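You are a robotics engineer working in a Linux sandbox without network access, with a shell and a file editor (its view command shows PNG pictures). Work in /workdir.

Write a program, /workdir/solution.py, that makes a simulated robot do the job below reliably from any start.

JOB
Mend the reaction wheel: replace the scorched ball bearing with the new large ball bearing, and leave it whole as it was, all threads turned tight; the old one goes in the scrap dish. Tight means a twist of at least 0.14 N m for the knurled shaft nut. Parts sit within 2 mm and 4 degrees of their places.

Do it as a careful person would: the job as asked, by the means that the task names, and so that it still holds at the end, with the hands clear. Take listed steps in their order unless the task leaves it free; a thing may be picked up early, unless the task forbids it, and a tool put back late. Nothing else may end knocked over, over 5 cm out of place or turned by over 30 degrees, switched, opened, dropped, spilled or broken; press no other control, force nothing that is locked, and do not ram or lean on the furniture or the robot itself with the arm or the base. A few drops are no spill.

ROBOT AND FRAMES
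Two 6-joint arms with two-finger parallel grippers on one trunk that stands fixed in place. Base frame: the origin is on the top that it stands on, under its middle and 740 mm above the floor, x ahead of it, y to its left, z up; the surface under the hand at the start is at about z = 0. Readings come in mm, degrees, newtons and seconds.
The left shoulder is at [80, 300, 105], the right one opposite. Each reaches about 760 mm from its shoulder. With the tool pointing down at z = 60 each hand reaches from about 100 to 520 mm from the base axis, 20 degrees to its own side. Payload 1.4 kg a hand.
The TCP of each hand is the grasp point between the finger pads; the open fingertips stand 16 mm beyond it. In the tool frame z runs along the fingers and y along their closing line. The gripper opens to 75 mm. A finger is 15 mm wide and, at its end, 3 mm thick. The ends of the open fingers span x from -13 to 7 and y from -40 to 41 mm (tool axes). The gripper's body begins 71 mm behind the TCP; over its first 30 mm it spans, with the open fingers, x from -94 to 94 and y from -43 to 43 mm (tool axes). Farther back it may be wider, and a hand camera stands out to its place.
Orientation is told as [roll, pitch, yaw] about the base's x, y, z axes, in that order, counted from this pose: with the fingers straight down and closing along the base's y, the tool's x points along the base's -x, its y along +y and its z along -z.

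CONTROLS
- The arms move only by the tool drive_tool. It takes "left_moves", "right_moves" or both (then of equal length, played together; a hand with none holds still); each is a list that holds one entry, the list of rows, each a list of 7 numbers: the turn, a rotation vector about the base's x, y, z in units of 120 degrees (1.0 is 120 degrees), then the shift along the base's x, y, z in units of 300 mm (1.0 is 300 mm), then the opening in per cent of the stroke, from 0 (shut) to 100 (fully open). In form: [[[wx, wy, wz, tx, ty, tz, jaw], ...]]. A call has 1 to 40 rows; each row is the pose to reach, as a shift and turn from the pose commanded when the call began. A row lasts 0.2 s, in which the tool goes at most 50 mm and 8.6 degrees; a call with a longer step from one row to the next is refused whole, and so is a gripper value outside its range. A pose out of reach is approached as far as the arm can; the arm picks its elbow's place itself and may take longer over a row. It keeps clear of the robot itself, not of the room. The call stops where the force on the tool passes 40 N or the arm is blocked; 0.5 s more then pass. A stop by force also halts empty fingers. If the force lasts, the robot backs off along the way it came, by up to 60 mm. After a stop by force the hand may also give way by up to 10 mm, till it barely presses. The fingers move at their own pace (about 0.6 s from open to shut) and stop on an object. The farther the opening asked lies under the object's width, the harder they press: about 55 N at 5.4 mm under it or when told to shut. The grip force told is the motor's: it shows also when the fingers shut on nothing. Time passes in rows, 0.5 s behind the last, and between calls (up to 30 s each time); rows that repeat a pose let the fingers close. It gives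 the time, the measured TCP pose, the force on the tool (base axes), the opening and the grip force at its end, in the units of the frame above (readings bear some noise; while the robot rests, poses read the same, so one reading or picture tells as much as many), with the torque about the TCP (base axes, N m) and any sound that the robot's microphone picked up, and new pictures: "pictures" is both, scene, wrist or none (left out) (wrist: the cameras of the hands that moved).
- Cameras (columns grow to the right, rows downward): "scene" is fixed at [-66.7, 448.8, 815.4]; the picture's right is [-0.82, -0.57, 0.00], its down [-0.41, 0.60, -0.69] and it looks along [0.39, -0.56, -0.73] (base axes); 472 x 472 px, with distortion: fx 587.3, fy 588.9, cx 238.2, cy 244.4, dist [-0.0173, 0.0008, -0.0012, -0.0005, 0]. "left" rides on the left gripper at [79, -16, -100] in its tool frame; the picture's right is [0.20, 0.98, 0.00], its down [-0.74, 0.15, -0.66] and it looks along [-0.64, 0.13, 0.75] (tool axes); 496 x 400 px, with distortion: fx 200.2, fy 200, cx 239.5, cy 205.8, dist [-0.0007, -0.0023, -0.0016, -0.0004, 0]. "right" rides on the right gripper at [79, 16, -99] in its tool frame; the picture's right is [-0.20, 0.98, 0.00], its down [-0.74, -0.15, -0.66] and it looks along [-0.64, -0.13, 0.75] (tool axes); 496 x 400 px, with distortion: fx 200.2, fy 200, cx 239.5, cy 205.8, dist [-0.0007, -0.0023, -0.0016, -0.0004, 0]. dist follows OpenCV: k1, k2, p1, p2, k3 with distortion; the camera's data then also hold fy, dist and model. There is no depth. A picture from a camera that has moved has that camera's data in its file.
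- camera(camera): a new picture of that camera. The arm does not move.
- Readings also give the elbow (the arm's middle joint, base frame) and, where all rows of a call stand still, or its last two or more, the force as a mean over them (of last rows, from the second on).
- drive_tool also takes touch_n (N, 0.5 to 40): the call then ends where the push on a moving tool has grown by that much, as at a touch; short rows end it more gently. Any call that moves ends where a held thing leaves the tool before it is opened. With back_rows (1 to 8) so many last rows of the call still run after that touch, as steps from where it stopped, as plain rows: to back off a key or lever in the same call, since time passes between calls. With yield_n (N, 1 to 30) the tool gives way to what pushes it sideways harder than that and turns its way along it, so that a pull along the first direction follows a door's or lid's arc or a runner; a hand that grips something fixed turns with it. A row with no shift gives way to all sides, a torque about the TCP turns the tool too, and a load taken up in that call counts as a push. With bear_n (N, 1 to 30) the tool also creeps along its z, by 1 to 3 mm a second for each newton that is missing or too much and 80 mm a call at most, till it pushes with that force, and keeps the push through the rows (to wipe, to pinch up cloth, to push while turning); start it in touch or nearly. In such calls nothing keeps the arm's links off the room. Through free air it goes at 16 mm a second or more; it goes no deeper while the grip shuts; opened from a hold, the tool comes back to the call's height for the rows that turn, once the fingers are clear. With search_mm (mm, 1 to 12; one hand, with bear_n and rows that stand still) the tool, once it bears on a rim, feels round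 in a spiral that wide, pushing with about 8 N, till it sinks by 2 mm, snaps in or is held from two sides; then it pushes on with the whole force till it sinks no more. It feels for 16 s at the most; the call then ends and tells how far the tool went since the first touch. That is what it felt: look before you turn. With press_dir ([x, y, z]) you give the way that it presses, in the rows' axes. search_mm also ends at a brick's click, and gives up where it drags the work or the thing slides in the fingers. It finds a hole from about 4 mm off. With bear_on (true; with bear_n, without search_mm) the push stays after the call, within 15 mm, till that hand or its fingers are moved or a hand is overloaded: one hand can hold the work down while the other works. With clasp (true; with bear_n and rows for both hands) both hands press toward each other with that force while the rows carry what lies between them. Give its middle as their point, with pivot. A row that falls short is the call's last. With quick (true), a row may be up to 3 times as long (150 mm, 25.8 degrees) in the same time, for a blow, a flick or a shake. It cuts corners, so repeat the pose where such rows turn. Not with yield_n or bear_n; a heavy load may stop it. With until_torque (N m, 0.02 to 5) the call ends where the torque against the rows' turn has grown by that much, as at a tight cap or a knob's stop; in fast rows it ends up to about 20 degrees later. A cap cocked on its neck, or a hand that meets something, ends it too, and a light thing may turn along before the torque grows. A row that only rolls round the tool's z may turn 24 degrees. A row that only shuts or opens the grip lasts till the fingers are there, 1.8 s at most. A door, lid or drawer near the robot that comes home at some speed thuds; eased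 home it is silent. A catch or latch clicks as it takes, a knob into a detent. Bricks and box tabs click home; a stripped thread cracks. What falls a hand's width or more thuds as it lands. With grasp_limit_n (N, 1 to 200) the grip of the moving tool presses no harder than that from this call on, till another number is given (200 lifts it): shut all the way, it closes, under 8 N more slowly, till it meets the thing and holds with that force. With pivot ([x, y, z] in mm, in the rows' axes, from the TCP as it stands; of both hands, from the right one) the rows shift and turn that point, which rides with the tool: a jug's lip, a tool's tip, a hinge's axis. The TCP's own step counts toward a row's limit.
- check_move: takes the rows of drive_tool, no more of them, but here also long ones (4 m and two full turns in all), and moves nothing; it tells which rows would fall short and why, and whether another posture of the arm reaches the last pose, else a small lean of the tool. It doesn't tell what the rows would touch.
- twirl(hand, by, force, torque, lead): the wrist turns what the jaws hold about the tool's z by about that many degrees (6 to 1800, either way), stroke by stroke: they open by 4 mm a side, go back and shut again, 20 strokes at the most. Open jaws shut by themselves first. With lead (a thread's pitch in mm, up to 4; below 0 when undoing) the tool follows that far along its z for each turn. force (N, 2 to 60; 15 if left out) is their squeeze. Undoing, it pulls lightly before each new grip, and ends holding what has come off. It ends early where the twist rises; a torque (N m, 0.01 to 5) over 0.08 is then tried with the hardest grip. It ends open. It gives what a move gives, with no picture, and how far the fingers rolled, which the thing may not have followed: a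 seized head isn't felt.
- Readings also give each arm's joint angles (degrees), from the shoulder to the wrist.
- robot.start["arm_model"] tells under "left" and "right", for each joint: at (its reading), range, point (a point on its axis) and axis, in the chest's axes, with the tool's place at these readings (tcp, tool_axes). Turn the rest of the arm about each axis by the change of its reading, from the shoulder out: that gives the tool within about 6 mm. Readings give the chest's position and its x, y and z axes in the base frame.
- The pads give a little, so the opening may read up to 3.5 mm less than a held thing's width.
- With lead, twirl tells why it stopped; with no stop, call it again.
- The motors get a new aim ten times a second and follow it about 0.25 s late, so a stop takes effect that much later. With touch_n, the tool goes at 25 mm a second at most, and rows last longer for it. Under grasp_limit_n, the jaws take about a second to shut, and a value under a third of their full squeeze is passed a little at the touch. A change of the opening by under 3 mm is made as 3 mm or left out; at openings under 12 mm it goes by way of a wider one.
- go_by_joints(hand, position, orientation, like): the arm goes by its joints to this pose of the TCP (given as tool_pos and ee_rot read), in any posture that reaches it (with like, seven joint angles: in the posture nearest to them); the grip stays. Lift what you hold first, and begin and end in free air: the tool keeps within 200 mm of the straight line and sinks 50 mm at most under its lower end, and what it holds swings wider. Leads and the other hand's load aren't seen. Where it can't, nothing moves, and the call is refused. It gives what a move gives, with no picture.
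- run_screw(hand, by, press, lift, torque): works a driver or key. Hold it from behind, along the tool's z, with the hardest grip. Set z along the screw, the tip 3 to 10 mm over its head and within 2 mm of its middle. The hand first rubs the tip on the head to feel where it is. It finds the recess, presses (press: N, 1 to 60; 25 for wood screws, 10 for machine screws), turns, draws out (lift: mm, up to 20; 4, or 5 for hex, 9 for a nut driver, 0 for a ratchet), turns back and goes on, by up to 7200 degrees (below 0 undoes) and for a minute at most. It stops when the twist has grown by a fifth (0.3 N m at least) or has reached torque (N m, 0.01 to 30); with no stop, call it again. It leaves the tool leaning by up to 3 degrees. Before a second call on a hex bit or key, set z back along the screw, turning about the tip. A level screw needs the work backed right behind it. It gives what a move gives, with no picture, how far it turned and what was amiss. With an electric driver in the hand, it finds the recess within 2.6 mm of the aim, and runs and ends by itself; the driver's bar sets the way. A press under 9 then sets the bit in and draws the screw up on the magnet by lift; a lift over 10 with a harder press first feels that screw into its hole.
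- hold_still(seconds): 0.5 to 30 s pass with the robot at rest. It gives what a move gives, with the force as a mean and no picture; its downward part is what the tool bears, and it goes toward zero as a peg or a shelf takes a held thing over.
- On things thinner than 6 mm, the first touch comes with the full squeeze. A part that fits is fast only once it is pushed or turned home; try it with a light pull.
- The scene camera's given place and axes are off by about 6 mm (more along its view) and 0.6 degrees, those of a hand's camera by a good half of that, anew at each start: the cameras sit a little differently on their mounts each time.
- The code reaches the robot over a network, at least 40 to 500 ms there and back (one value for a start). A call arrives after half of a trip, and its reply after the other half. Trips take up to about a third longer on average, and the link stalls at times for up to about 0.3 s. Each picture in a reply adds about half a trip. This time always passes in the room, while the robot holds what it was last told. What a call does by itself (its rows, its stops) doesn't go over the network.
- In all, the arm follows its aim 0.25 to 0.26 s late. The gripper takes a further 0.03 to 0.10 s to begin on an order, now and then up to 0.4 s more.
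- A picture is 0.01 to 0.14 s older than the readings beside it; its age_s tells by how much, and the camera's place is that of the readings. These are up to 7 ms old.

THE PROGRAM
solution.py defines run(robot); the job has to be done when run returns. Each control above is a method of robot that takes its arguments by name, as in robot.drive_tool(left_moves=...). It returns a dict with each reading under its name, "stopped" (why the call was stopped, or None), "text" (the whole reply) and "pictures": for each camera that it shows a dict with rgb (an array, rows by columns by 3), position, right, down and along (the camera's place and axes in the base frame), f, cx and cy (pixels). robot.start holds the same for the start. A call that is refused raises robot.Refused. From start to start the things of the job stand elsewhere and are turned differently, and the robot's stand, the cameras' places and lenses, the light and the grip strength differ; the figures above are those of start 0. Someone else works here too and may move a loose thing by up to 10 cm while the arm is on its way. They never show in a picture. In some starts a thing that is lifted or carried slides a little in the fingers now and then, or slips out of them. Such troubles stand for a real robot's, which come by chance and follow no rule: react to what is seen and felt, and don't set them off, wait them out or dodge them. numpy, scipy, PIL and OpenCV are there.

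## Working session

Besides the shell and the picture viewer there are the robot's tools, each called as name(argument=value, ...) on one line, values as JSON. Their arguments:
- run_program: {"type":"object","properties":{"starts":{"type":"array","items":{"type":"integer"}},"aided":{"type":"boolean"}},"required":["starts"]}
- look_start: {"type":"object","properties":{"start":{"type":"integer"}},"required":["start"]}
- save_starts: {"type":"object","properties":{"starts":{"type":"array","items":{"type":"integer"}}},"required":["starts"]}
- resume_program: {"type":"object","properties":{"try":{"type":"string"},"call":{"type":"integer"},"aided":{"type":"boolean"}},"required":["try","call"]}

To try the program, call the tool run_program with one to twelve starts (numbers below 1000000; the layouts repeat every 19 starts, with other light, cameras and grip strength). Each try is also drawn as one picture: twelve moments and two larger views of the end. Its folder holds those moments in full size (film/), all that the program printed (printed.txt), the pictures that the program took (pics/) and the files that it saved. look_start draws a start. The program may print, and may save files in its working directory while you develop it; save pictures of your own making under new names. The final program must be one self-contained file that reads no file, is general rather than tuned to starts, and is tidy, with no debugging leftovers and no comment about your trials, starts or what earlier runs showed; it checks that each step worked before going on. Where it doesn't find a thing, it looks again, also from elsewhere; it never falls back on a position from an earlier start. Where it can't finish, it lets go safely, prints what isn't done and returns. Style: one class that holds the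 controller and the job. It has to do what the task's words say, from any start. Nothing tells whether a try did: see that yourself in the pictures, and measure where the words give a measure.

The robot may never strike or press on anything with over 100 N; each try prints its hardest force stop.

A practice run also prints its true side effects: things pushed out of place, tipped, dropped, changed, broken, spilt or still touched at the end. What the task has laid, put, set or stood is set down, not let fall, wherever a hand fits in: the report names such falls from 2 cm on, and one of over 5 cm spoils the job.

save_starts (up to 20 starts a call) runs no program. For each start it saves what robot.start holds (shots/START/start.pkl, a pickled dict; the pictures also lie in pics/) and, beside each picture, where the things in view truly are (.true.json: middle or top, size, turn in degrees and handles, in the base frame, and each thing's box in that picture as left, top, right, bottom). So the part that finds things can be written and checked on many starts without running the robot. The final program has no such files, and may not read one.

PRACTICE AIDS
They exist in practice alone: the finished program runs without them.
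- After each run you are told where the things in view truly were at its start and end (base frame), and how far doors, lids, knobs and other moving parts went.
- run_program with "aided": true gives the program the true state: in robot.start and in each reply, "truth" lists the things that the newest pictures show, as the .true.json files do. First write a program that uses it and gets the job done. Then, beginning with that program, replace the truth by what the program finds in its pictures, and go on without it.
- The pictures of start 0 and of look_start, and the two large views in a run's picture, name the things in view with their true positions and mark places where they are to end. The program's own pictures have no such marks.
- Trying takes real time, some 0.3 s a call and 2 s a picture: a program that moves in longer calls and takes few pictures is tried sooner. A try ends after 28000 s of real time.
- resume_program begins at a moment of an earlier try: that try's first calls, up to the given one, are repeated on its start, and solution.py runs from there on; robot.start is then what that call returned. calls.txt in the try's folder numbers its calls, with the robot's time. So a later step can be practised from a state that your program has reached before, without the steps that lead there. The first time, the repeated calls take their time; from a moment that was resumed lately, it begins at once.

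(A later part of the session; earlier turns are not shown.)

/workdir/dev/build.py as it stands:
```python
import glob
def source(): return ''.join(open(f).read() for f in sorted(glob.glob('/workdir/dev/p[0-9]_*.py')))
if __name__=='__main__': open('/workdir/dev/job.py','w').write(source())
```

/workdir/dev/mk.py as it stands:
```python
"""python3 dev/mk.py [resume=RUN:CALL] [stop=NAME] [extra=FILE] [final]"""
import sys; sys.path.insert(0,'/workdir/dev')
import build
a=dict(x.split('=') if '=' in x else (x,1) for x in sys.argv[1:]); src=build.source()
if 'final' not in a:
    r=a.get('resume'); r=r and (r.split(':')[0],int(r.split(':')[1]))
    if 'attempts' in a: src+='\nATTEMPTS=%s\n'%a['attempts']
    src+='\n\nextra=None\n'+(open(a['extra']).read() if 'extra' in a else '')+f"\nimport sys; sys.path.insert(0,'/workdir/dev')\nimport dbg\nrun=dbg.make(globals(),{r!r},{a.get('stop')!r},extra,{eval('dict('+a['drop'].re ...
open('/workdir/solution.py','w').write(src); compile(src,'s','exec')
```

```bash
cd /workdir; python3 dev/mk.py final; awk 'length>100' solution.py | wc -l; sed -n 1,470p solution.py
```

```text
0
"""Mend the reaction wheel: swap its scorched ball bearing for the new one.

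Lengths are in mm, angles in degrees, forces in N. A pose is a 4 x 4 matrix in the base frame, and
a twist is a shift and a rotation vector about the pose's own origin, both along the base's axes.
"""
from copy import copy
from functools import partial
from itertools import product
from types import SimpleNamespace

import cv2
import numpy as np
from scipy import linalg, ndimage
from scipy.spatial.transform import Rotation

UP = np.array([0.0, 0.0, 1.0])
DOWN = np.diag([-1.0, 1.0, -1.0])

# Joints: spring rate in N mm per degree, the lag that friction causes, the gears' play each way.
STIFFNESS = np.array([1400.0, 1400.0, 1400.0, 175.0, 175.0, 87.0])
FRICTION = np.array([0.45, 0.7, 0.6, 0.3, 0.5, 0.65])
BACKLASH = np.array([0.15, 0, 0, 0, 0.1, 0.15])
SLACK = 1.5  # how much of the margin to its limits a joint may use once a move is planned

# Hand, in tool axes. A finger's y counts outward from its pad.
FINGER_EDGE = np.array([[-32.9, 0, -20], [-6.06, 0, 16], [7, 0, 16], [7, 2.72, 16],
                        [7, 7.5, -11.2], [7, 23.7, -50]])
FINGER_SECTIONS = [(16, -6.1, 2.8), (-11.2, -26.4, 7.5), (-60, -63, 28)]  # z, least x, thickness
BODY = [(-94, 5), (-45, 45), (-190, -66)]
CAMERA_BODY = [(55, 105), (-38, 38), (-135, -76)]
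CARRIAGE = [(-95, -70), (5, 36), (-70, -52)]  # at the root of each finger
PAD_MIDDLE = np.array([-1.0, 0.0, 10.0])
PICK_LEANS = range(-35, 36, 5)  # how far the hand may lean outward to pick a part up
PUT_LEANS = (-8, 42)  # and to put it down

# Weights on linear red, green and blue that bring a colour out.
LIGHT = np.array([1, 1, 1], np.float32) / 3
WARM = np.array([1, 0, -1], np.float32)
BLUE = -WARM
NOT_RED = np.array([-0.4, 0.7, 0.7], np.float32)


def warm_hue(low, high, least):
    """A test for colours between red (0) and yellow (1) that are at least that strong."""
    return lambda r, g, b: ((r - b > least) & (r > 1.8 * b)
                            & (g - b > low * (r - b)) & (g - b < high * (r - b)))


def is_blue(r, g, b):
    return (b - r > 0.04) & (b > 1.7 * r)


def is_dim(r, g, b):
    return g < 0.45


def is_dark_spot(r, g, b):
    surround = cv2.morphologyEx(g.copy(), cv2.MORPH_CLOSE, np.ones((21, 21), np.uint8))
    return g < np.minimum(0.45 * surround, 0.1)


def part_model(profile, rings, hull=0, under=None, lip=None, tint=None, **figures):
    return SimpleNamespace(profile=profile, radius=profile[0][1], top=profile[-1][0], rings=rings,
                           hull=profile[:hull], under=under, lip=lip,
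                           tint=tint or (rings[0][1] + rings[1][1]) / 2, **figures)


def bearing_model(radius, rings, **figures):
    return part_model([(0, radius), (10, radius)], rings, under=rings, width=2 * radius, weight=0.4,
                      **figures)


# profile: (height, radius) from the foot up; seat: the foot's height in the wheel; gates: heights
# over the seat at which it is centred on its way down; snug: the height under which the wheel holds
# it; width: the diameter that is gripped; toe: the fingertips' height over the foot in a grip.
# rings: (height, radius, side) of round edges, side being 1 where the channel rises outward by at
# least step; hull: so much of the profile makes a silhouette that is fitted instead; under: the
# rings that it shows when turned over; lip: the radius of an edge at the foot, of which only the
# near side shows then; tint: the radius at which its colour shows best.
PARTS = {
    'cover': part_model(
        [(0, 56.5), (35.5, 56.5), (69.5, 30.1), (86, 15)], [(69.5, 30.1, 1), (35.5, 56.5, -1)],
        hull=3, seat=18, gates=(68, 12), snug=8, width=30, toe=70.5, weight=2.0,
        colour=is_blue, channel=BLUE, step=0.012),
    'nut': part_model(
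        [(0, 14), (14, 14)], [(14, 4.4, 1), (14, 14, 1)], under=[(14, 4.4, 1), (12, 14, 1)],
        lip=8.1, seat=65, gates=(13.5,), snug=7, width=28, toe=2.5, weight=0.5,
        colour=is_dark_spot, channel=LIGHT, step=0.02),
    'flywheel': part_model(
        [(0, 47), (14.5, 47), (37, 14)], [(14.5, 38, 1), (14.5, 46.95, -1)],
        seat=27, gates=(53,), snug=38, width=43, toe=14, weight=3.7,
        colour=warm_hue(0.35, 0.7, 0.05), channel=WARM, step=0.03),
    'small bearing': bearing_model(
        14, [(10.3, 8.6, 1), (10.3, 11.2, -1)], seat=54, gates=(26, 14), snug=10, toe=3,
        colour=is_blue, channel=BLUE, step=0.02),
    'old bearing': bearing_model(
        16, [(10.5, 8.9, -1), (10.5, 13, 1)], seat=26, gates=(), snug=38, toe=1,
        colour=warm_hue(0.15, 0.45, 0.015), tint=7, channel=WARM, step=0.004),
    'new bearing': bearing_model(
        16, [(10.7, 8.9, 1), (10.7, 12.9, -1)], seat=26, gates=(54, 41), snug=38, toe=2.2,
        colour=warm_hue(0.09, 0.35, 0.25), channel=WARM, step=0.06),
}
# Ways in which a dropped part may lie: (tilt, count of directions), and heights on the jig.
TILTS = [(0, 1), (22, 6), (45, 10), (68, 12), (90, 14)]
LEDGES = (8, 22, 40, 62)
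DISH = SimpleNamespace(spans=[(-55, 55), (-40, 40), (0, 22)], top=22, floor=4,
                       colour=warm_hue(-0.15, 0.08, 0.07))
PLATE = np.array([[75.0, -80], [75, 80], [-75, 80], [-75, -80]])
LABEL = np.array([[-61.5, -60], [-72.3, -60], [-72.3, 60], [-61.5, 60]])
PLATE_TOP = 8.0
TRAY = [(8, 57), (24, 57), (36, 16), (76, 5)]
SHAFT_TIP = 75.0
PITCH = 1.25
ATTEMPTS = 7  # tries at each step
SETBACKS = (RuntimeError, LookupError, ValueError, cv2.error)
HOME = 2.0  # a part that is seen lower than this over its seat is home
TIGHT = 0.2  # N m at which a stroke ends; 0.14 is asked for
NUT_SQUEEZE = 42  # holds that twist, but lets the fingers slip before the thread is overloaded
STROKE = 110.0  # the hand rolls this far each way to turn the nut
# Places to look from: the hand's distance from its column, height and outward lean.
HIGH_STAND = (205, 200, 12)
SEARCH_STANDS = [(190, 135, -8), (260, 160, 6), (360, 160, 14), (450, 150, 22)]
SIDE_ROOM = (330, 250)  # how far a search may go out past a column: high up, and near the table
REST = (-48, 227, 185, 10)  # where the idle hand waits; its direction comes first
OTHER = {'left': 'right', 'right': 'left'}
LEAFLET_GAP = 150.0  # nothing that is nearer behind the shaft is taken for the leaflet's print
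WIDE_REACHES = (12, 8, 5, 3, 2, 1.5)  # pixels searched for edges while the arm's errors are unknown


def turn(vector):
    return cv2.Rodrigues(np.radians(np.asarray(vector, float)))[0]


def pose(position, rotation=np.eye(3)):
    result = np.eye(4)
    result[:3, :3], result[:3, 3] = rotation, position
    return result


def carry(frame, points):
    return np.asarray(points, float) @ frame[:3, :3].T + frame[:3, 3]


def nudge(frame, twist):
    return pose(frame[:3, 3] + twist[:3], turn(twist[3:]) @ frame[:3, :3])


def gap(goal, frame):
    """The twist that takes frame to goal."""
    spin = Rotation.from_matrix(goal[:3, :3] @ frame[:3, :3].T).as_rotvec(degrees=True)
    return np.r_[goal[:3, 3] - frame[:3, 3], spin]


def unit(vectors):
    return vectors / (np.linalg.norm(vectors, axis=-1, keepdims=True) + 1e-12)


def angle(first, second):
    return np.degrees(np.arctan2(np.linalg.norm(np.cross(first, second)), first @ second))


def tilt_to(start, end):
    """The least rotation that takes one direction to another."""
    return turn(unit(np.cross(start, end)) * angle(start, end))


def about(point, rotation):
    return pose(point - rotation @ point, rotation)


def turned_over(name, frame):
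    return frame @ about(UP * PARTS[name].top / 2, DOWN)


def leaning(lean):
    """The base's axes in tool axes while the hand leans outward, its camera's side down."""
    return turn([0, lean, 0]) @ DOWN


def circle(height, radius, count=64):
    angles = np.arange(count) * 2 * np.pi / count
    return np.c_[radius * np.cos(angles), radius * np.sin(angles), np.full(count, float(height))]


def solid(profile):
    return np.vstack([circle(height, radius) for height, radius in profile])


def box(spans):
    return np.array(np.meshgrid(*spans), float).reshape(3, -1).T


def ring(height, radius, side):
    """Points round a level edge, each with the edge's direction."""
    points = circle(height, radius, int(20 + radius))
    return np.c_[points, side * unit(np.cross(UP, points))]


def silhouette(points, eye):
    """Points along the outline of a convex body as the eye sees it, each with its direction."""
    ahead = unit(points.mean(axis=0) - eye)
    right = unit(np.cross(ahead, [0.3, 0.2, 1.0]))
    local = (points - eye) @ np.c_[right, np.cross(ahead, right), ahead]
    flat = (local[:, :2] / local[:, 2:]).astype(np.float32)
    hull, edges = points[cv2.convexHull(flat, clockwise=True, returnPoints=False)[:, 0]], []
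    for start, end in zip(hull, np.roll(hull, -1, axis=0)):
        count = int(np.linalg.norm(end - start) / 4) + 1
        shares = (np.arange(count)[:, None] + 0.5) / count
        edges.append(np.c_[start + shares * (end - start),
                           np.tile(unit(end - start), (count, 1))])
    return np.vstack(edges)


def stroke(start, end, count):
    """Points along a straight edge, each with the edge's direction."""
    start, end = np.asarray(start, float), np.asarray(end, float)
    points = start + np.linspace(0.1, 0.9, count)[:, None] * (end - start)
    return np.c_[points, np.tile(unit(end - start), (count, 1))]


class WheelMender:
    """One arm does the job. Its camera tells where the hand and the parts truly are.

    The other arm only helps when a dropped part has rolled out of the first one's reach.
    """

    def __init__(self, robot):
        self.robot = robot
        self.now = dict(robot.start)
        self.model = robot.start['arm_model']
        self.held = None
        self.blocked = False
        self.places = {}  # poses of the things on the table
        self.lost_at = {}  # where missing things were last
        self.snags = []  # places where something unseen was in the way
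        self.wall = []  # cylinders that stand in for the leaflet
        # The parts that are in the wheel, each with its height over its seat.
        self.stack = {name: 0.0 for name in PARTS if name != 'new bearing'}
        self.aims = {hand: self.read_pose(hand) for hand in OTHER}
        self.learn_arm('left')

    # ---------------------------------------------------------------- the arm's model

    def learn_arm(self, hand):
        self.hand, model = hand, self.model[hand]
        chest = pose(self.now['chest position'], np.transpose(self.now['chest axes']))
        self.moving = np.linalg.norm(model['axis'], axis=1) > 0.5
        self.home = np.array(model['at'])[self.moving]
        self.limits = np.array(model['range'])[self.moving] + [2.5, -2.5]
        self.points = carry(chest, model['point'])[self.moving]
        self.axes = unit(np.array(model['axis'])[self.moving] @ chest[:3, :3].T)
        tool_axes = Rotation.from_matrix(np.transpose(model['tool_axes'])).as_matrix()
        self.tool_home = chest @ pose(model['tcp'], tool_axes)
        self.column = self.points[0, :2]
        self.inward = -np.sign(self.column[1])
        self.jaw = self.now[self.hand + '_width']
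        self.bias, self.lag = np.zeros(6), FRICTION.copy()
        self.force = np.zeros(3)
        # Unknowns: joint zeros, the hand's twist on its flange, a local rest, the jig's x, y, yaw.
        self.error = np.zeros(21)
        self.doubt = np.diag(np.square([1, 1, 1, 2.5, 2.5, 2.5] + [0.7] * 3 + [0.4] * 3
                                       + [1] * 3 + [0.3] * 3 + [40, 40, 10]))
        self.mount = None
        self.q = np.array(self.now[self.hand + '_joint angles'])[self.moving]
        self.read_joints()
        self.q_seen = self.q

    def read_pose(self, hand):
        spin = Rotation.from_euler('xyz', self.now[hand + '_ee_rot'], degrees=True).as_matrix()
        return pose(self.now[hand + '_tool_pos'], spin @ DOWN)

    def read_joints(self):
        """The links' angles: the motors' (from the tool's finer reading) less the gears' play."""
        rough = np.array(self.now[self.hand + '_joint angles'])[self.moving]
        motors = self.solve(self.read_pose(self.hand), rough, self.chain)[0]
        self.q = np.clip(self.q, motors - BACKLASH, motors + BACKLASH)
        self.width = self.now[self.hand + '_width']

    def chain(self, q):
        """The tool's pose as the motors tell it, and its twist per degree of each joint."""
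        frame, points, axes = np.eye(4), [], []
        for axis, point, change in zip(self.axes, self.points, q - self.home):
            points.append(carry(frame, point))
            axes.append(frame[:3, :3] @ axis)
            frame = frame @ about(point, turn(axis * change))
        tool = frame @ self.tool_home
        return tool, np.c_[np.radians(np.cross(axes, tool[:3, 3] - points)), axes].T

    def true_chain(self, q):
        tool, jacobian = self.chain(q + self.error[:6])
        mount = self.error[6:12].reshape(2, 3) @ tool[:3, :3].T
        return nudge(tool, mount.ravel() + self.error[12:18]), jacobian

    @property
    def aim(self):
        return self.aims[self.hand]

    @property
    def tool(self):
        return self.true_chain(self.q)[0]

    @property
    def jig(self):
        return pose([*self.error[18:20], 0], turn(UP * self.error[20]))

    def solve(self, goal, q, chain=None, slack=0.0):
        """Joint angles for a pose, and whether the arm can take them."""
        weight = np.array([1, 1, 1, 3.5, 3.5, 3.5])
        for _ in range(30):
            tool, jacobian = (chain or self.true_chain)(q)
            miss = gap(goal, tool) * weight
            if np.abs(miss).max() < 0.01:
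                return q, bool(np.all(np.abs(q - np.clip(q, *self.limits.T)) <= slack))
            slope = jacobian * weight[:, None]
            step = np.linalg.solve(slope.T @ slope + 0.003 * np.eye(6), slope.T @ miss)
            q = q + step * min(1, 25 / np.abs(step).max())
        return q, False

    def bearing_of(self, point):
        """The direction of a point as seen from the arm's column."""
        return np.degrees(np.arctan2(point[1] - self.column[1], point[0] - self.column[0]))

    def around(self, direction, distance, height):
        return np.r_[self.column, height] + turn(UP * direction)[:, 0] * distance

    def joints_for(self, goal, slack=0.0):
        """Joint angles for a pose with the elbow up, or None if it is out of reach."""
        direction = self.bearing_of(goal[:3, 3])
        heading = turn(-UP * direction) @ goal[:3, 1]
        roll = np.degrees(np.arctan2(*heading[:2])) * (self.axes[5] @ self.tool_home[:3, 2])
        seed = np.array([self.home[0] + direction * self.axes[0, 2], 20, 95, 65, 90, roll])
        q, good = self.solve(goal, seed, slack=slack)
        return q if good else None

    # ---------------------------------------------------------------- moving

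    def call(self, control, **arguments):
        try:
            reply = getattr(self.robot, control)(**arguments)
        except self.robot.Refused as error:
            raise RuntimeError('a call was refused: %s' % error) from error
        self.now.update({'pictures': {}, 'stopped': None, **reply})
        self.read_joints()
        return reply

    def moves(self, aims):
        twists = [gap(aim, self.aim) for aim in aims]
        rows = [[*(t[3:] / 120), *(t[:3] / 300), min(self.jaw / 0.75, 100.0)] for t in twists]
        return {self.hand + '_moves': [np.array(rows).tolist()]}

    def drive(self, aims, may_stop=False, **options):
        """Send commanded poses as rows; tell whether they all ran without a stop."""
        while aims:
            batch, aims = aims[:40], aims[40:]
            extra = dict(options, pictures='none') if aims else options
            reply = self.call('drive_tool', **self.moves(batch), **extra)
            trouble = reply['stopped'] or ', '.join(key for key in reply if 'out of reach' in key)
            self.aims[self.hand] = self.read_pose(self.hand) if trouble else batch[-1]
            self.blocked = bool(reply['stopped'])
            if self.held and trouble:
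                self.call('hold_still', seconds=0.5)
            if self.held and self.width < PARTS[self.held.name].width - 6:
                name = self.held.name
                self.lost_at[name], self.held = self.load_foot(), None
                raise RuntimeError('the %s slipped out of the fingers' % name)
            if trouble and not may_stop:
                kind = RuntimeError if self.blocked else LookupError
                raise kind('a move was cut short: %s' % trouble)
            if trouble:
                return False
        return True

    def between(self, start, end, share):
        """Joint angles part way along a straight path that bends only to pass the arm's column."""
        q = start + share * (end - start)
        ends = np.array([self.true_chain(angles)[0][:3, 3] for angles in (start, end)])
        point = ends[0] + share * (ends[1] - ends[0])
        least = min(*np.linalg.norm(ends[:, :2] - self.column, axis=1), 200)
        distance = max(np.linalg.norm(point[:2] - self.column), least)
        goal = pose(self.around(self.bearing_of(point), distance, point[2]),
                    self.true_chain(q)[0][:3, :3])
        exact, good = self.solve(goal, q, slack=SLACK)
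        return exact if good else q

    def can_pass(self, goals, aside=0):
        """Whether the arm can go through poses, and aside of the last one, clear of the robot."""
        joints = [self.q] + [self.joints_for(goal, SLACK) for goal in goals]
        if any(q is None for q in joints):
            return False
        aims = [self.chain(self.between(*ends, share))[0]
                for ends in zip(joints, joints[1:]) for share in (0.2, 0.4, 0.6, 0.8, 1)]
        aims += [pose(shift) @ aims[-1] for shift in circle(0, aside, 5)]
        return 'would meet' not in self.call('check_move', **self.moves(aims))['text']

    def is_free(self, goal):
        """Whether the arm can come down to a pose, and a little aside, clear of the robot."""
        return self.joints_for(goal) is not None and self.can_pass(
            [self.raised(goal, max(110 - goal[2, 3], 0)), goal], 8)

    def go(self, *goals, jaw=None, push=0.0, speed=200.0, spin=35.0, free=True, **options):
        """Take the hand through true poses, bearing what it holds and pushing upward by push.

        The command leads each joint by its friction and by what its spring gives under the load.
        After a move through free air, what is still missing corrects that lead.
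        """
        path, lifts = [self.q], [self.force]
        force = UP * (push + (PARTS[self.held.name].weight if self.held else 0))
        for goal in goals:
            start, end = path[-1], self.solve(goal, path[-1], slack=SLACK)
            end = end[0] if end[1] else self.joints_for(goal, SLACK)
            if end is None:
                raise RuntimeError('a place is out of reach')
            twist = gap(goal, self.true_chain(start)[0])
            swing = max(np.linalg.norm(twist[3:]), abs(end[5] - start[5]))
            seconds = 1.6 * max(np.linalg.norm(twist[:3]) / speed, swing / spin,
                                np.linalg.norm(force - lifts[-1]) / 30)
            count = max(int(np.ceil(seconds / 0.2)), 1)
            shares = (1 - np.cos(np.pi * np.arange(1, count + 1) / count)) / 2
            path += [self.between(start, end, share) for share in shares]
            lifts += [lifts[-1] + share * (force - lifts[-1]) for share in shares]

        def give(q, lift):
            return np.degrees(self.chain(q)[1][:3].T @ lift) / STIFFNESS

        lead = self.solve(self.aim, self.q, self.chain)[0] - self.q - give(self.q, self.force)
        side = np.clip((lead - self.bias) / self.lag, -1, 1)
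        aims = []
        if jaw is not None and jaw != self.jaw:
            self.jaw, aims = jaw, [self.aim]
        for before, q, lift in zip(path, path[1:], lifts[1:]):
            side = np.clip(side + (q - before) / 0.05, -1, 1)
            angles = q + self.bias + side * self.lag + give(q, lift)
            aim = self.chain(np.clip(angles, *(self.limits + [-2, 2]).T))[0]
            last = aims[-1] if aims else self.aim
            twist = gap(aim, last)
            longest = 3 if options.get('quick') else 1
            count = int(max(np.linalg.norm(twist[:3]) / 48, np.linalg.norm(twist[3:]) / 8.3)
                        / longest) + 1
            aims += [nudge(last, twist * k / count) for k in range(1, count + 1)]
        self.force, self.q = force, path[max(len(path) - 4, 0)]
        try:
            done = self.drive(aims, **options)
        except LookupError:
            self.back_out(path)
            raise
        if done and free:
            miss = np.clip(path[-1] - self.q, -0.6, 0.6) * (np.abs(side) > 0.99)
            self.bias += 0.45 * miss
            self.lag = np.clip(self.lag + 0.25 * side * miss, FRICTION / 2, FRICTION * 2)
        return done

    def back_out(self, path):
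        """After falling short on a path of joint angles: go back, and step away from the mast."""
        passed = np.abs(np.array(path) - self.q).max(axis=1).argmin()
        self.go(*[self.true_chain(q)[0] for q in path[:max(passed, 1):2][::-1]], may_stop=True)
        aside = (self.tool[:3, 3] - self.now['chest position']) * [1, 1, 0]
        if np.linalg.norm(aside) < 150:
            self.drive([pose(18 * unit(aside) + 6 * UP) @ self.aim], may_stop=True)

    def set_jaw(self, width, **options):
        self.jaw = width
        return self.drive([self.aim], **options)

    # ---------------------------------------------------------------- seeing

    def snap(self):
        """The newest picture of the hand's camera, in linear light with the table as white."""
        if self.hand not in self.now['pictures']:
            self.call('camera', camera=self.hand)
        picture = self.now['pictures'].pop(self.hand)
```

```bash
cd /workdir; sed -n 470,940p solution.py
```

```text
        picture = self.now['pictures'].pop(self.hand)
        if self.mount is None:
            axes = np.transpose([picture['right'], picture['down'], picture['along']])
            self.mount = np.linalg.inv(self.read_pose(self.hand)) @ pose(
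                picture['position'], Rotation.from_matrix(axes).as_matrix())
        image = (picture['rgb'].astype(np.float32) / 255) ** 2.2
        pixels = image[::4, ::4].reshape(-1, 3)
        light = pixels @ LIGHT
        white = np.median(pixels[light >= np.percentile(light, 75)], axis=0)
        return SimpleNamespace(
            image=image / white, q=self.q, width=self.width, held=self.held,
            matrix=np.array([[picture['f'], 0, picture['cx']],
                             [0, picture.get('fy', picture['f']), picture['cy']], [0, 0, 1]]),
            dist=np.array(picture.get('dist', np.zeros(5)), float))

    def orient(self, view):
        """Place a view's camera by the arm's model as it stands, and mask the hand in it."""
        view.tool = self.true_chain(view.q)[0]
        view.camera = view.tool @ self.mount
        view.eye = view.camera[:3, 3]
        view.blind = self.shade(view, [carry(view.tool, c) for c in self.hand_pieces(view.width)])
        return view

    @staticmethod
    def hand_pieces(width):
        """Corners of convex pieces that make up the hand, in tool axes."""
        pieces = [box(BODY)]
        for side in (1, -1):
            sections = [box([(x, 7), (side * width / 2, side * (width / 2 + thick)), (z,)])
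                        for z, x, thick in FINGER_SECTIONS]
            pieces += [np.vstack(pair) for pair in zip(sections, sections[1:])]
        return pieces

    @staticmethod
    def project(view, points):
        local = (np.asarray(points, float) - view.eye) @ view.camera[:3, :3]
        x, y = np.moveaxis(local[..., :2] / np.maximum(local[..., 2:], 1.0), -1, 0)
        k1, k2, p1, p2, k3 = view.dist
        r = np.minimum(x * x + y * y, 3.5)
        gain = 1 + r * (k1 + r * (k2 + r * k3))
        bent = np.stack([x * gain + 2 * p1 * x * y + p2 * (r + 2 * x * x),
                         y * gain + p1 * (r + 2 * y * y) + 2 * p2 * x * y], -1)
        return bent * np.diag(view.matrix)[:2] + view.matrix[:2, 2]

    @staticmethod
    def ground(view, pixels, height):
        """Where the rays through pixels meet a level plane; far away for those that rise."""
        flat = cv2.undistortPoints(np.reshape(pixels, (-1, 1, 2)).astype(float), view.matrix,
                                   view.dist)[:, 0]
        rays = np.c_[flat, np.ones(len(flat))] @ view.camera[:3, :3].T
        return view.eye + rays * (height - view.eye[2]) / np.minimum(rays[:, 2:], -1e-3)

    def shade(self, view, pieces, margin=2):
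        """A mask of what convex pieces cover in a view."""
        mask = np.zeros(view.image.shape[:2], np.uint8)
        for piece in pieces:
            corners = np.clip(self.project(view, piece), -3e4, 3e4).round().astype(np.int32)
            cv2.fillConvexPoly(mask, cv2.convexHull(corners), 1)
        return cv2.dilate(mask, np.ones((2 * margin + 1,) * 2, np.uint8))

    @staticmethod
    def sample(image, pixels, border=0.0, mode=cv2.INTER_LINEAR):
        grid = pixels.astype(np.float32).reshape(-1, pixels.shape[-2], 2)
        values = cv2.remap(image, grid, None, mode, borderValue=(border,) * 4)
        return values.reshape(pixels.shape[:-1] + image.shape[2:])

    def hides(self, mask, pixels):
        inner = np.pad(mask[4:-4, 4:-4], 4, constant_values=1)
        return self.sample(inner, pixels, 1, cv2.INTER_NEAREST) > 0

    def trace(self, view, frame, outline):
        """An outline's points in the base frame and in the picture, with its normals there."""
        edges = outline(carry(np.linalg.inv(frame), view.eye))
        points = carry(frame, edges[:, :3])
        pixels = self.project(view, points)
        along = unit(self.project(view, carry(frame, edges[:, :3] + 0.2 * edges[:, 3:])) - pixels)
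        return points, pixels, along[:, ::-1] * [-1, 1]

    def scan(self, view, frame, outline, plane, blind, shifts):
        """The one of these shifts that lays an outline on the strongest rising edges."""
        points, _, normals = self.trace(view, frame, outline)
        pixels = self.project(view, points + shifts[:, None])
        smooth = np.sqrt(np.maximum(cv2.GaussianBlur(plane, (0, 0), 0.8), 0) + 0.01)
        low, high = (self.sample(smooth, pixels + step * normals) for step in (-1.5, 1.5))
        scores = (np.clip(high - low, -0.1, 0.25) * ~self.hides(blind, pixels)).mean(axis=1)
        return nudge(frame, np.r_[shifts[scores.argmax()], 0, 0, 0]), scores.max()

    def fit(self, view, frame, doubt, outline, plane, blind, is_edge, reaches=(4, 2.5, 1.5, 1.5)):
        """Move a pose till its outline lies on the picture's edges; doubt is its covariance."""
        twist, prior = np.zeros(6), np.linalg.inv(doubt)
        for reach in reaches:
            start = nudge(frame, twist)
            points, pixels, normals = self.trace(view, start, outline)
            steps = np.arange(-reach - 3, reach + 3.01, 0.5)
            across = pixels[:, None] + steps[:, None] * normals[:, None]
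            along = (normals[:, ::-1] * [0.7, -0.7])[:, None]
            values = sum(self.sample(plane, across + k * along, mode=cv2.INTER_CUBIC)
                         for k in (-1, 0, 1)) / 3
            slope = ndimage.gaussian_filter1d(values, 1.5, axis=1, order=1)
            rows, peak = np.arange(len(points)), slope[:, 6:-6].argmax(axis=1) + 6
            a, b, c = (slope[rows, peak + k] for k in (-1, 0, 1))
            offset = steps[peak] + 0.25 * (a - c) / np.minimum(a - 2 * b + c, -1e-9)
            shown = ~self.hides(blind, pixels)
            good = shown & (b >= a) & (b >= c) & is_edge(values[rows, peak - 4],
                                                         values[rows, peak + 4])
            pull = np.stack([((self.project(view, points + 0.05 * axis) - pixels) * normals).sum(1)
                             for axis in np.eye(3)], -1) / 0.05
            jacobian = np.c_[pull, np.radians(np.cross(points - start[:3, 3], pull))][good]
            offset, change = offset[good], np.zeros(6)
            for loose in (4, 2, 1, 1, 1):
                miss = offset - jacobian @ change
                weight = 1 / (0.3 ** 2 * (1 + (miss / (0.2 * reach * loose)) ** 2))
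                known = jacobian.T @ (jacobian * weight[:, None]) + prior
                change = np.linalg.solve(known, jacobian.T @ (weight * offset) - prior @ twist)
            twist = twist + change
        count = int((np.abs(offset - jacobian @ change) < 0.5).sum())
        return SimpleNamespace(pose=nudge(frame, twist), doubt=np.linalg.inv(known), count=count,
                               share=count / max(shown.sum(), 1))

    def fit_fingers(self, view):
        """Find the camera's true place on the hand from the fingers' outlines."""
        edges = []
        for side in (1, -1):
            corners = (FINGER_EDGE + [0, view.width / 2, 0]) * [1, side, 1]
            corners[-1] = corners[-2] + 0.65 * (corners[-1] - corners[-2])
            for start, end, count in zip(corners, corners[1:], (12, 3, 2, 8, 8)):
                edges.append(stroke(start, end, count) * [1, 1, 1, -side, -side, -side])
        edges = np.vstack(edges)
        self.orient(view)
        plane, blind = view.image @ LIGHT, np.zeros_like(view.blind)
        shifts = box([np.arange(-14, 14.1)] * 2 + [(-6, 0, 6)]) @ view.camera[:3, :3].T
        rough = self.scan(view, view.tool, lambda eye: edges, plane, blind, shifts)[0]
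        found = self.fit(view, rough, np.diag([25.0] * 3 + [1e-4] * 3), lambda eye: edges, plane,
                         blind, lambda low, high: (low < 0.35 * high) & (high > 0.2))
        return carry(np.linalg.inv(view.tool), found.pose[:3, 3]), found.count

    @staticmethod
    def jig_outline(eye):
        edges = []
        for start, end in zip(PLATE, np.roll(PLATE, -1, axis=0)):
            faces_eye = (start + end) @ (eye[:2] - start) > 0
            height = 0 if faces_eye else PLATE_TOP
            edges += [stroke([*a, height], [*b, height], 20) for a, b in
                      ((start, start + 0.55 * (end - start)), (start + 0.45 * (end - start), end))]
        for start, end, count in zip(LABEL, np.roll(LABEL, -1, axis=0), (3, 30, 3, 30)):
            edges.append(stroke([*start, PLATE_TOP + 0.2], [*end, PLATE_TOP + 0.2], count))
        return np.vstack(edges)

    @staticmethod
    def part_outline(name, eye):
        """The edges of a part that show to an eye at that place in the part's frame."""
        part = PARTS[name]
        if part.hull:
            return silhouette(solid(part.hull), eye) * [1, 1, 1, -1, -1, -1]
        face = -1 if part.under and eye[2] < part.top / 2 else 1
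        edges = [ring(height if face > 0 else part.top - height, radius, side * face)
                 for height, radius, side in (part.rings if face > 0 else part.under)]
        if part.lip and face < 0:
            points = ring(0, part.lip, 1)
            edges.append(points[((eye - points[:, :3]) * unit(points[:, :3])).sum(axis=1) > 35])
        return np.vstack(edges)

    def on_shaft(self, name, height=None):
        """A part's pose in the wheel: at a height over its seat, or where it is known to be."""
        height = self.stack[name] if height is None else height
        return self.jig @ pose(UP * (PARTS[name].seat + height))

    def behind_load(self, view):
        """A mask of what the hand and its load hide."""
        if not view.held:
            return view.blind
        load = carry(view.tool @ view.held.pose, solid(PARTS[view.held.name].profile))
        return view.blind | self.shade(view, [load], 3)

    def fit_jig(self, view, reaches=(6, 3, 2, 1.5)):
        """Fit the jig's plate and label; also give the fit's slope along the unknowns."""
        self.orient(view)
        pieces = [carry(self.jig, solid(TRAY))]
        pieces += [carry(self.on_shaft(name), solid(PARTS[name].profile)) for name in self.stack]
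        lever = np.eye(6)
        lever[:3, 3:] = np.radians(np.cross(np.eye(3), self.jig[:3, 3] - view.tool[:3, 3])).T
        hand = np.c_[self.true_chain(view.q)[1], np.kron(np.eye(2), view.tool[:3, :3]), np.eye(6)]
        slope = np.c_[-lever @ hand, np.eye(6)[:, [0, 1, 5]]]
        plane, blind = view.image @ LIGHT, self.behind_load(view) | self.shade(view, pieces, 3)
        # A wide search can take the label's edge for the plate's, so narrower ones compete with it.
        fits = [self.fit(view, self.jig, slope @ self.doubt @ slope.T, self.jig_outline, plane,
                         blind, lambda low, high: (low < 0.12 * high) & (high > 0.2), reaches[k:])
                for k in range(len(reaches) - 2)]
        return max(fits, key=lambda found: found.count), slope

    def register(self, view, reaches=(6, 3, 2, 1.5)):
        """Correct the arm's model by the jig in a view; tell whether the jig was seen."""
        keep = np.ones(21)
        keep[12:18] = np.exp(-np.abs(view.q - self.q_seen).max() / 40)
        drift = (1 - keep[12] ** 2) * np.square([1] * 3 + [0.3] * 3)
        self.error *= keep
        self.doubt *= np.outer(keep, keep)
        self.doubt[12:18, 12:18] += np.diag(drift + np.square([0.3] * 3 + [0.1] * 3))
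        self.q_seen = view.q
        found, slope = self.fit_jig(view, reaches)
        if found.count < 30 or found.share <= 0.45:
            return False
        before = slope @ self.doubt @ slope.T
        gain = self.doubt @ slope.T @ np.linalg.inv(before)
        seen = np.linalg.inv(view.tool) @ found.pose
        for _ in range(3):
            self.error += gain @ gap(self.true_chain(view.q)[0] @ seen, self.jig)
        self.doubt += gain @ (found.doubt - before) @ gain.T
        self.orient(view)
        return True

    def look(self):
        view = self.snap()
        self.register(view)
        return view

    def scan_part(self, view, name, frame, shifts):
        return self.scan(view, frame, partial(self.part_outline, name),
                         view.image @ PARTS[name].channel, view.blind, shifts)

    def refit(self, view, name, frame, doubt):
        part = PARTS[name]
        plane = view.image @ part.channel

        def outline(eye):
            edges = self.part_outline(name, eye)
            if name == 'nut':  # its rim is dark against the table, but light against the jig
                across = edges[:, :3] * np.array([[[0.87, 0.87, 1]], [[1.13, 1.13, 1]]])
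                inside, outside = self.sample(plane, self.project(view, carry(frame, across)))
                on_rim = np.linalg.norm(edges[:, :2], axis=1) > part.radius - 1
                edges[on_rim & (outside < 0.4 * inside), 3:] *= -1
            return edges

        found = self.fit(view, frame, doubt, outline, plane, view.blind,
                         lambda low, high: high - low > part.step)
        found.good = found.count >= 14 and found.share > 0.35
        return found

    def fit_part(self, view, name, frame, spread, span=0):
        """Fit a part near a pose; spread: its doubt sideways, in height and in tilt."""
        if span:
            steps = np.arange(-span, span + 0.1, max(0.8, span / 25))
            frame = self.scan_part(view, name, frame, box([steps, steps, [0]]))[0]
        side, height, tilt = spread
        axes = linalg.block_diag(np.eye(3), frame[:3, :3])
        doubt = axes @ np.diag(np.square([side, side, height, tilt, tilt, 0.01])) @ axes.T
        return self.refit(view, name, frame, doubt)

    def nut_hole(self, view, frame):
        """The middle of the dark hole in the nut's top, taken to be at that pose's height."""
        edges, plane = ring(*PARTS['nut'].rings[0]), view.image @ LIGHT
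        steps = np.arange(-4, 4.1, 0.5)
        frame = self.scan(view, frame, lambda eye: edges, plane, view.blind,
                          box([steps, steps, [0]]))[0]
        found = self.fit(view, frame, np.diag(np.square([2, 2] + [0.01] * 4)), lambda eye: edges,
                         plane, view.blind, lambda low, high: low < 0.7 * high, (2, 1.5))
        return carry(found.pose, UP * PARTS['nut'].top) if found.count >= 12 else None

    def nut_height(self, view, guess):
        """The nut's height over its seat, or None if it is not seen on the shaft's axis."""
        hole = self.nut_hole(view, self.on_shaft('nut', guess))
        if hole is None:
            return None
        ray, aside = hole - view.eye, (hole - self.jig[:3, 3])[:2]
        back = aside @ ray[:2] / (ray[:2] @ ray[:2])
        return guess - back * ray[2] if np.linalg.norm(aside - back * ray[:2]) < 0.9 else None

    def shaft_height(self, view, name):
        """How far over its seat a view shows a part on the shaft, or None if it isn't there."""
        if name == 'nut':
            heights = [self.nut_height(view, guess) for guess in (2, 6)]
            return next((height for height in heights if height is not None), None)
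        shifts = box([[0], [0], np.arange(-2, SHAFT_TIP - PARTS[name].seat, 0.8)])
        frame = self.scan_part(view, name, self.on_shaft(name, 0), shifts)[0]
        found = self.fit_part(view, name, frame, (0.3, 2, 1.5))
        if not found.good or np.linalg.norm(found.pose[:2, 3] - self.jig[:2, 3]) > 4:
            return None
        rim = carry(found.pose, circle(*PARTS[name].profile[0]))[:, 2]
        return max(rim.mean(), rim.max() - 1.5) - PARTS[name].seat

    def blobs(self, view, colour, height):
        """The outlines of all patches of a colour, as points on a level plane."""
        mask = colour(*np.moveaxis(cv2.GaussianBlur(view.image, (0, 0), 0.6), -1, 0))
        mask = cv2.morphologyEx((mask & (view.blind == 0)).astype(np.uint8), cv2.MORPH_CLOSE,
                                np.ones((3, 3), np.uint8))
        for contour in cv2.findContours(mask, cv2.RETR_EXTERNAL, cv2.CHAIN_APPROX_NONE)[0]:
            if len(contour) >= 6:
                points = self.ground(view, contour, height)[:, :2]
                if np.linalg.norm(points - self.column, axis=1).max() < 780:
                    yield points.astype(np.float32)

    def patches(self, view, name):
        """The middles of patches that may be a part's face, at the height that this has upright."""
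        (_, inner, _), (height, outer, _) = PARTS[name].rings
        for points in self.blobs(view, PARTS[name].colour, height):
            middle, size = cv2.minEnclosingCircle(points)
            ray = np.r_[middle, height] - view.eye
            if (0.65 * inner < size < 2.4 * (inner if name == 'nut' else outer)
                    and ray @ view.camera[:3, 2] > 30 and np.linalg.norm(ray) < 480):
                yield np.r_[middle, height]

    def colours(self, view, frame, height, radius):
        """The colours round a circle on a part, as far as they show."""
        pixels = self.project(view, carry(frame, circle(height, radius, 24)))[None]
        return self.sample(view.image, pixels)[~self.hides(view.blind, pixels)]

    def looks_like(self, view, name, frame):
        """Whether a part's face has the looks that it should have."""
        part = PARTS[name]
        high, low = (height for height, _, _ in part.rings)
        if part.under and carry(np.linalg.inv(frame), view.eye)[2] < part.top / 2:
            high = low = part.top - high
        if name != 'nut':
            face = self.colours(view, frame, (high + low) / 2, part.tint)
            return len(face) > 8 and part.colour(*face.T).mean() > 0.4
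        hole, face, rim = (self.colours(view, frame, high, radius) for radius in (2, 6.3, 10))
        return (min(map(len, (hole, face, rim))) > 12 and hole.mean() < 0.55 * face.mean()
                and face.std() < 0.3 * face.mean() and np.ptp(rim.mean(axis=0)) < 0.3 * rim.mean())

    def shows_collar(self, view, frame):
        """Whether the nut's face in view has the dark crescent that its collar casts."""
        eye = carry(np.linalg.inv(frame), view.eye)
        rays = unit(circle(0, 1, 24))
        rays = rays[rays @ unit(eye * [1, 1, 0]) > 0.6]
        points = rays * np.arange(6.5, 11.6, 0.5)[:, None, None] + UP * 14 * (eye[2] > 7)
        light = self.sample(view.image @ LIGHT, self.project(view, carry(frame, points)))
        return np.median(light.min(axis=0) / (light[0] + 1e-3)) < 0.72

    def sightings(self, view, name):
        """Fits of a part in a view: as it lay before, and flat on the table at each patch."""
        starts = [self.places[name]] if name in self.places else []
        flat = turned_over(name, np.eye(4)) if starts and starts[0][2, 2] < 0 else np.eye(4)
        starts += [pose(middle * [1, 1, 0]) @ flat for middle in self.patches(view, name)
                   if not self.on_jig(middle, 0) and not self.on_leaflet(middle)]
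        fits = [self.fit_part(view, name, start, (4, 2.5, 0.3), 7 + PARTS[name].rings[1][1] / 2)
                for start in starts if (start[:3, 3] - view.eye) @ view.camera[:3, 2] > 30]
        return [found for found in fits if found.count >= 22 and found.share > 0.42
                and self.looks_like(view, name, found.pose)]

    def lies(self, name, eye, ray):
        """All poses in which a dropped part may show a face along a ray."""
        part = PARTS[name]
        height = part.rings[1][0]
        for tilt, count in TILTS if part.under else TILTS[:3]:
            for direction in np.arange(count) * 360 / count:
                axes = turn(turn(UP * direction)[:, 0] * tilt)
                level = height * axes[2, 2] + part.radius * np.sin(np.radians(tilt))
                for ledge in (0, *LEDGES) if angle(axes[:, 2], -ray) < 72 else ():
                    face = eye + ray * (ledge + level - eye[2]) / ray[2]
                    central = np.linalg.norm((face - self.jig[:3, 3])[:2]) < part.radius + 57
                    if (not self.on_jig(face, -10) if ledge == 0 else
                            self.on_jig(face, 10) if ledge == LEDGES[0] else central):
                        yield pose(face - height * axes[:, 2], axes)

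    def guesses(self, view, name):
        """Fits of a part in a view, however it may lie; the best come first."""
        steps = np.arange(-4, 4.1) * PARTS[name].radius / 15
        shifts, fits = box([steps, steps, [0]]) @ view.camera[:3, :3].T, []
        for middle in self.patches(view, name):
            tries = [self.scan_part(view, name, frame, shifts)
                     for frame in self.lies(name, view.eye, middle - view.eye)
                     if not self.on_leaflet(frame[:3, 3])]
            for frame, _ in sorted(tries, key=lambda pair: -pair[1])[:4]:
                found = self.fit_part(view, name, frame, (5, 6, 10))
                if name == 'nut' and self.shows_collar(view, found.pose):
                    found = self.fit_part(view, name, turned_over(name, found.pose), (5, 6, 10))
                if found.count >= 20 and found.good and self.looks_like(view, name, found.pose):
                    fits.append(found)
        return sorted(fits, key=lambda found: -found.count)

    def agreed_pose(self, views, name):
        """The pose of a part that fits several views best, or None if none fits two of them."""
        options = []
        for found in (found for view in views for found in self.guesses(view, name)[:6]):
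            counts = []
            for view in views * 2:
                found = self.refit(view, name, found.pose, found.doubt + 0.3 * np.eye(6))
                counts.append(found.count * (found.good
                                             and self.looks_like(view, name, found.pose)))
            if np.count_nonzero(counts[len(views):]) >= 2:
                options.append((sum(counts[len(views):]), found.pose))
        return max(options, key=lambda option: option[0], default=(0, None))[1]

    def on_jig(self, point, margin):
        local = carry(np.linalg.inv(self.jig), [*point[:2], 0])[:2]
        return bool(np.all(np.abs(local) < PLATE.max(axis=0) + margin))

    def on_leaflet(self, point):
        return point[0] > self.jig[0, 3] + LEAFLET_GAP and any(
            x < point[0] and abs(y - point[1]) < radius for x, y, radius, _ in self.wall)

    def see_dish(self, view):
        """The scrap dish's pose as fitted in a view, or None."""
        def outline(eye):
            return silhouette(box(DISH.spans), eye)

        plane, blind, fits = view.image @ NOT_RED, self.behind_load(view), []
        steps = np.arange(-24, 24.1, 3)
        for points in self.blobs(view, DISH.colour, DISH.top / 2):
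            middle, sides, _ = cv2.minAreaRect(points)
            if 50 < max(sides) < 220:
                rough = max((self.scan(view, pose([*middle, 0], turn(UP * yaw)), outline, plane,
                                       blind, box([steps, steps, [0]]))
                             for yaw in range(0, 180, 8)), key=lambda pair: pair[1])[0]
                fits.append(self.fit(view, rough, np.diag(np.square([6, 6, 2.5, 0.3, 0.3, 6])),
                                     outline, plane, blind, lambda low, high: low < 0.6 * high,
                                     WIDE_REACHES))
        return max((found for found in fits if found.count >= 30 and found.share > 0.35),
                   key=lambda found: found.count, default=None)

    def find_jig(self, view):
        """Look for the jig under the blue cover, at any turn; give the fit's count and place."""
        self.orient(view)
        cover, best = PARTS['cover'], (75, None)
        plane, steps = view.image @ LIGHT, np.arange(-24, 24.1, 3)
        patches = self.blobs(view, is_blue, cover.seat + cover.rings[-1][0])
        for middle in [middle for middle, size in map(cv2.minEnclosingCircle, patches)
                       if 40 < size < 95]:
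            tries = [self.scan(view, pose([*middle, 0], turn(UP * yaw)), self.jig_outline, plane,
                               view.blind, box([steps, steps, [0]])) for yaw in range(-180, 180, 5)]
            for frame, _ in sorted(tries, key=lambda pair: -pair[1])[:6]:
                self.error[18:] = [*frame[:2, 3], gap(frame, np.eye(4))[5]]
                count = self.fit_jig(view, WIDE_REACHES)[0].count
                if count > best[0]:
                    best = (count, self.error[18:].copy())
        return best

    def find_errors(self, views, place):
        """Learn the arm's errors, its wrist's first, from views of the jig at a known place."""
        self.error[18:], self.doubt[18:, 18:] = place, np.diag(np.square([5, 5, 1]))
        steps = np.arange(-9, 9.1, 3)

        def score(view):
            shifts = box([steps, steps, [0]]) @ self.orient(view).camera[:3, :3].T
            return self.scan(view, self.jig, self.jig_outline, view.image @ LIGHT, view.blind,
                             shifts)[1]

        def total(zeros):
            self.error[3:6] = zeros
            return sum(map(score, views))

        self.error[3:6] = max(box([np.arange(-7.5, 7.6, 2.5)] * 3), key=total)
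        ranked = sorted(views, key=score, reverse=True)
        if sum(self.register(view, WIDE_REACHES) for view in ranked) < 2:
            raise RuntimeError('it does not see the wheel')
        return [self.orient(view) for view in views]

    def clear_table(self, views):
        """A grid of table points, and how far each is from all that isn't plain, bare table."""
        grid = box([np.arange(0, 700, 5), np.arange(-750, 750, 5), [0]])
        clear = np.zeros(len(grid), bool)
        for view in views:
            light = np.log(cv2.GaussianBlur(view.image @ LIGHT, (0, 0), 1) + 0.01)
            rough = cv2.morphologyEx(light, cv2.MORPH_GRADIENT, np.ones((3, 3), np.uint8))
            tint = np.ptp(cv2.blur(view.image, (3, 3)), axis=2)
            taken = (light < np.log(0.4)) | (rough > 0.1) | (tint > 0.16) | (view.blind > 0)
            pixels = self.project(view, grid).reshape(300, -1, 2)
            clear |= (~self.hides(taken.astype(np.uint8), pixels).ravel()
                      & (np.linalg.norm(grid - view.eye, axis=1) < 600))
        room = ndimage.distance_transform_edt(np.pad(clear.reshape(300, -1), 1))[1:-1, 1:-1]
        return grid, 5 * room.ravel()


    # ---------------------------------------------------------------- reaching and carrying

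    @staticmethod
    def grip_of(name, lean=0.0):
        """An upright part's pose in tool axes when it is gripped with the hand leaning outward."""
        axes = leaning(lean)
        toe = ((PAD_MIDDLE - FINGER_EDGE[1:3]) @ axes[:, 2]).max()
        return pose(PAD_MIDDLE - axes[:, 2] * (PARTS[name].toe + toe), axes)
```

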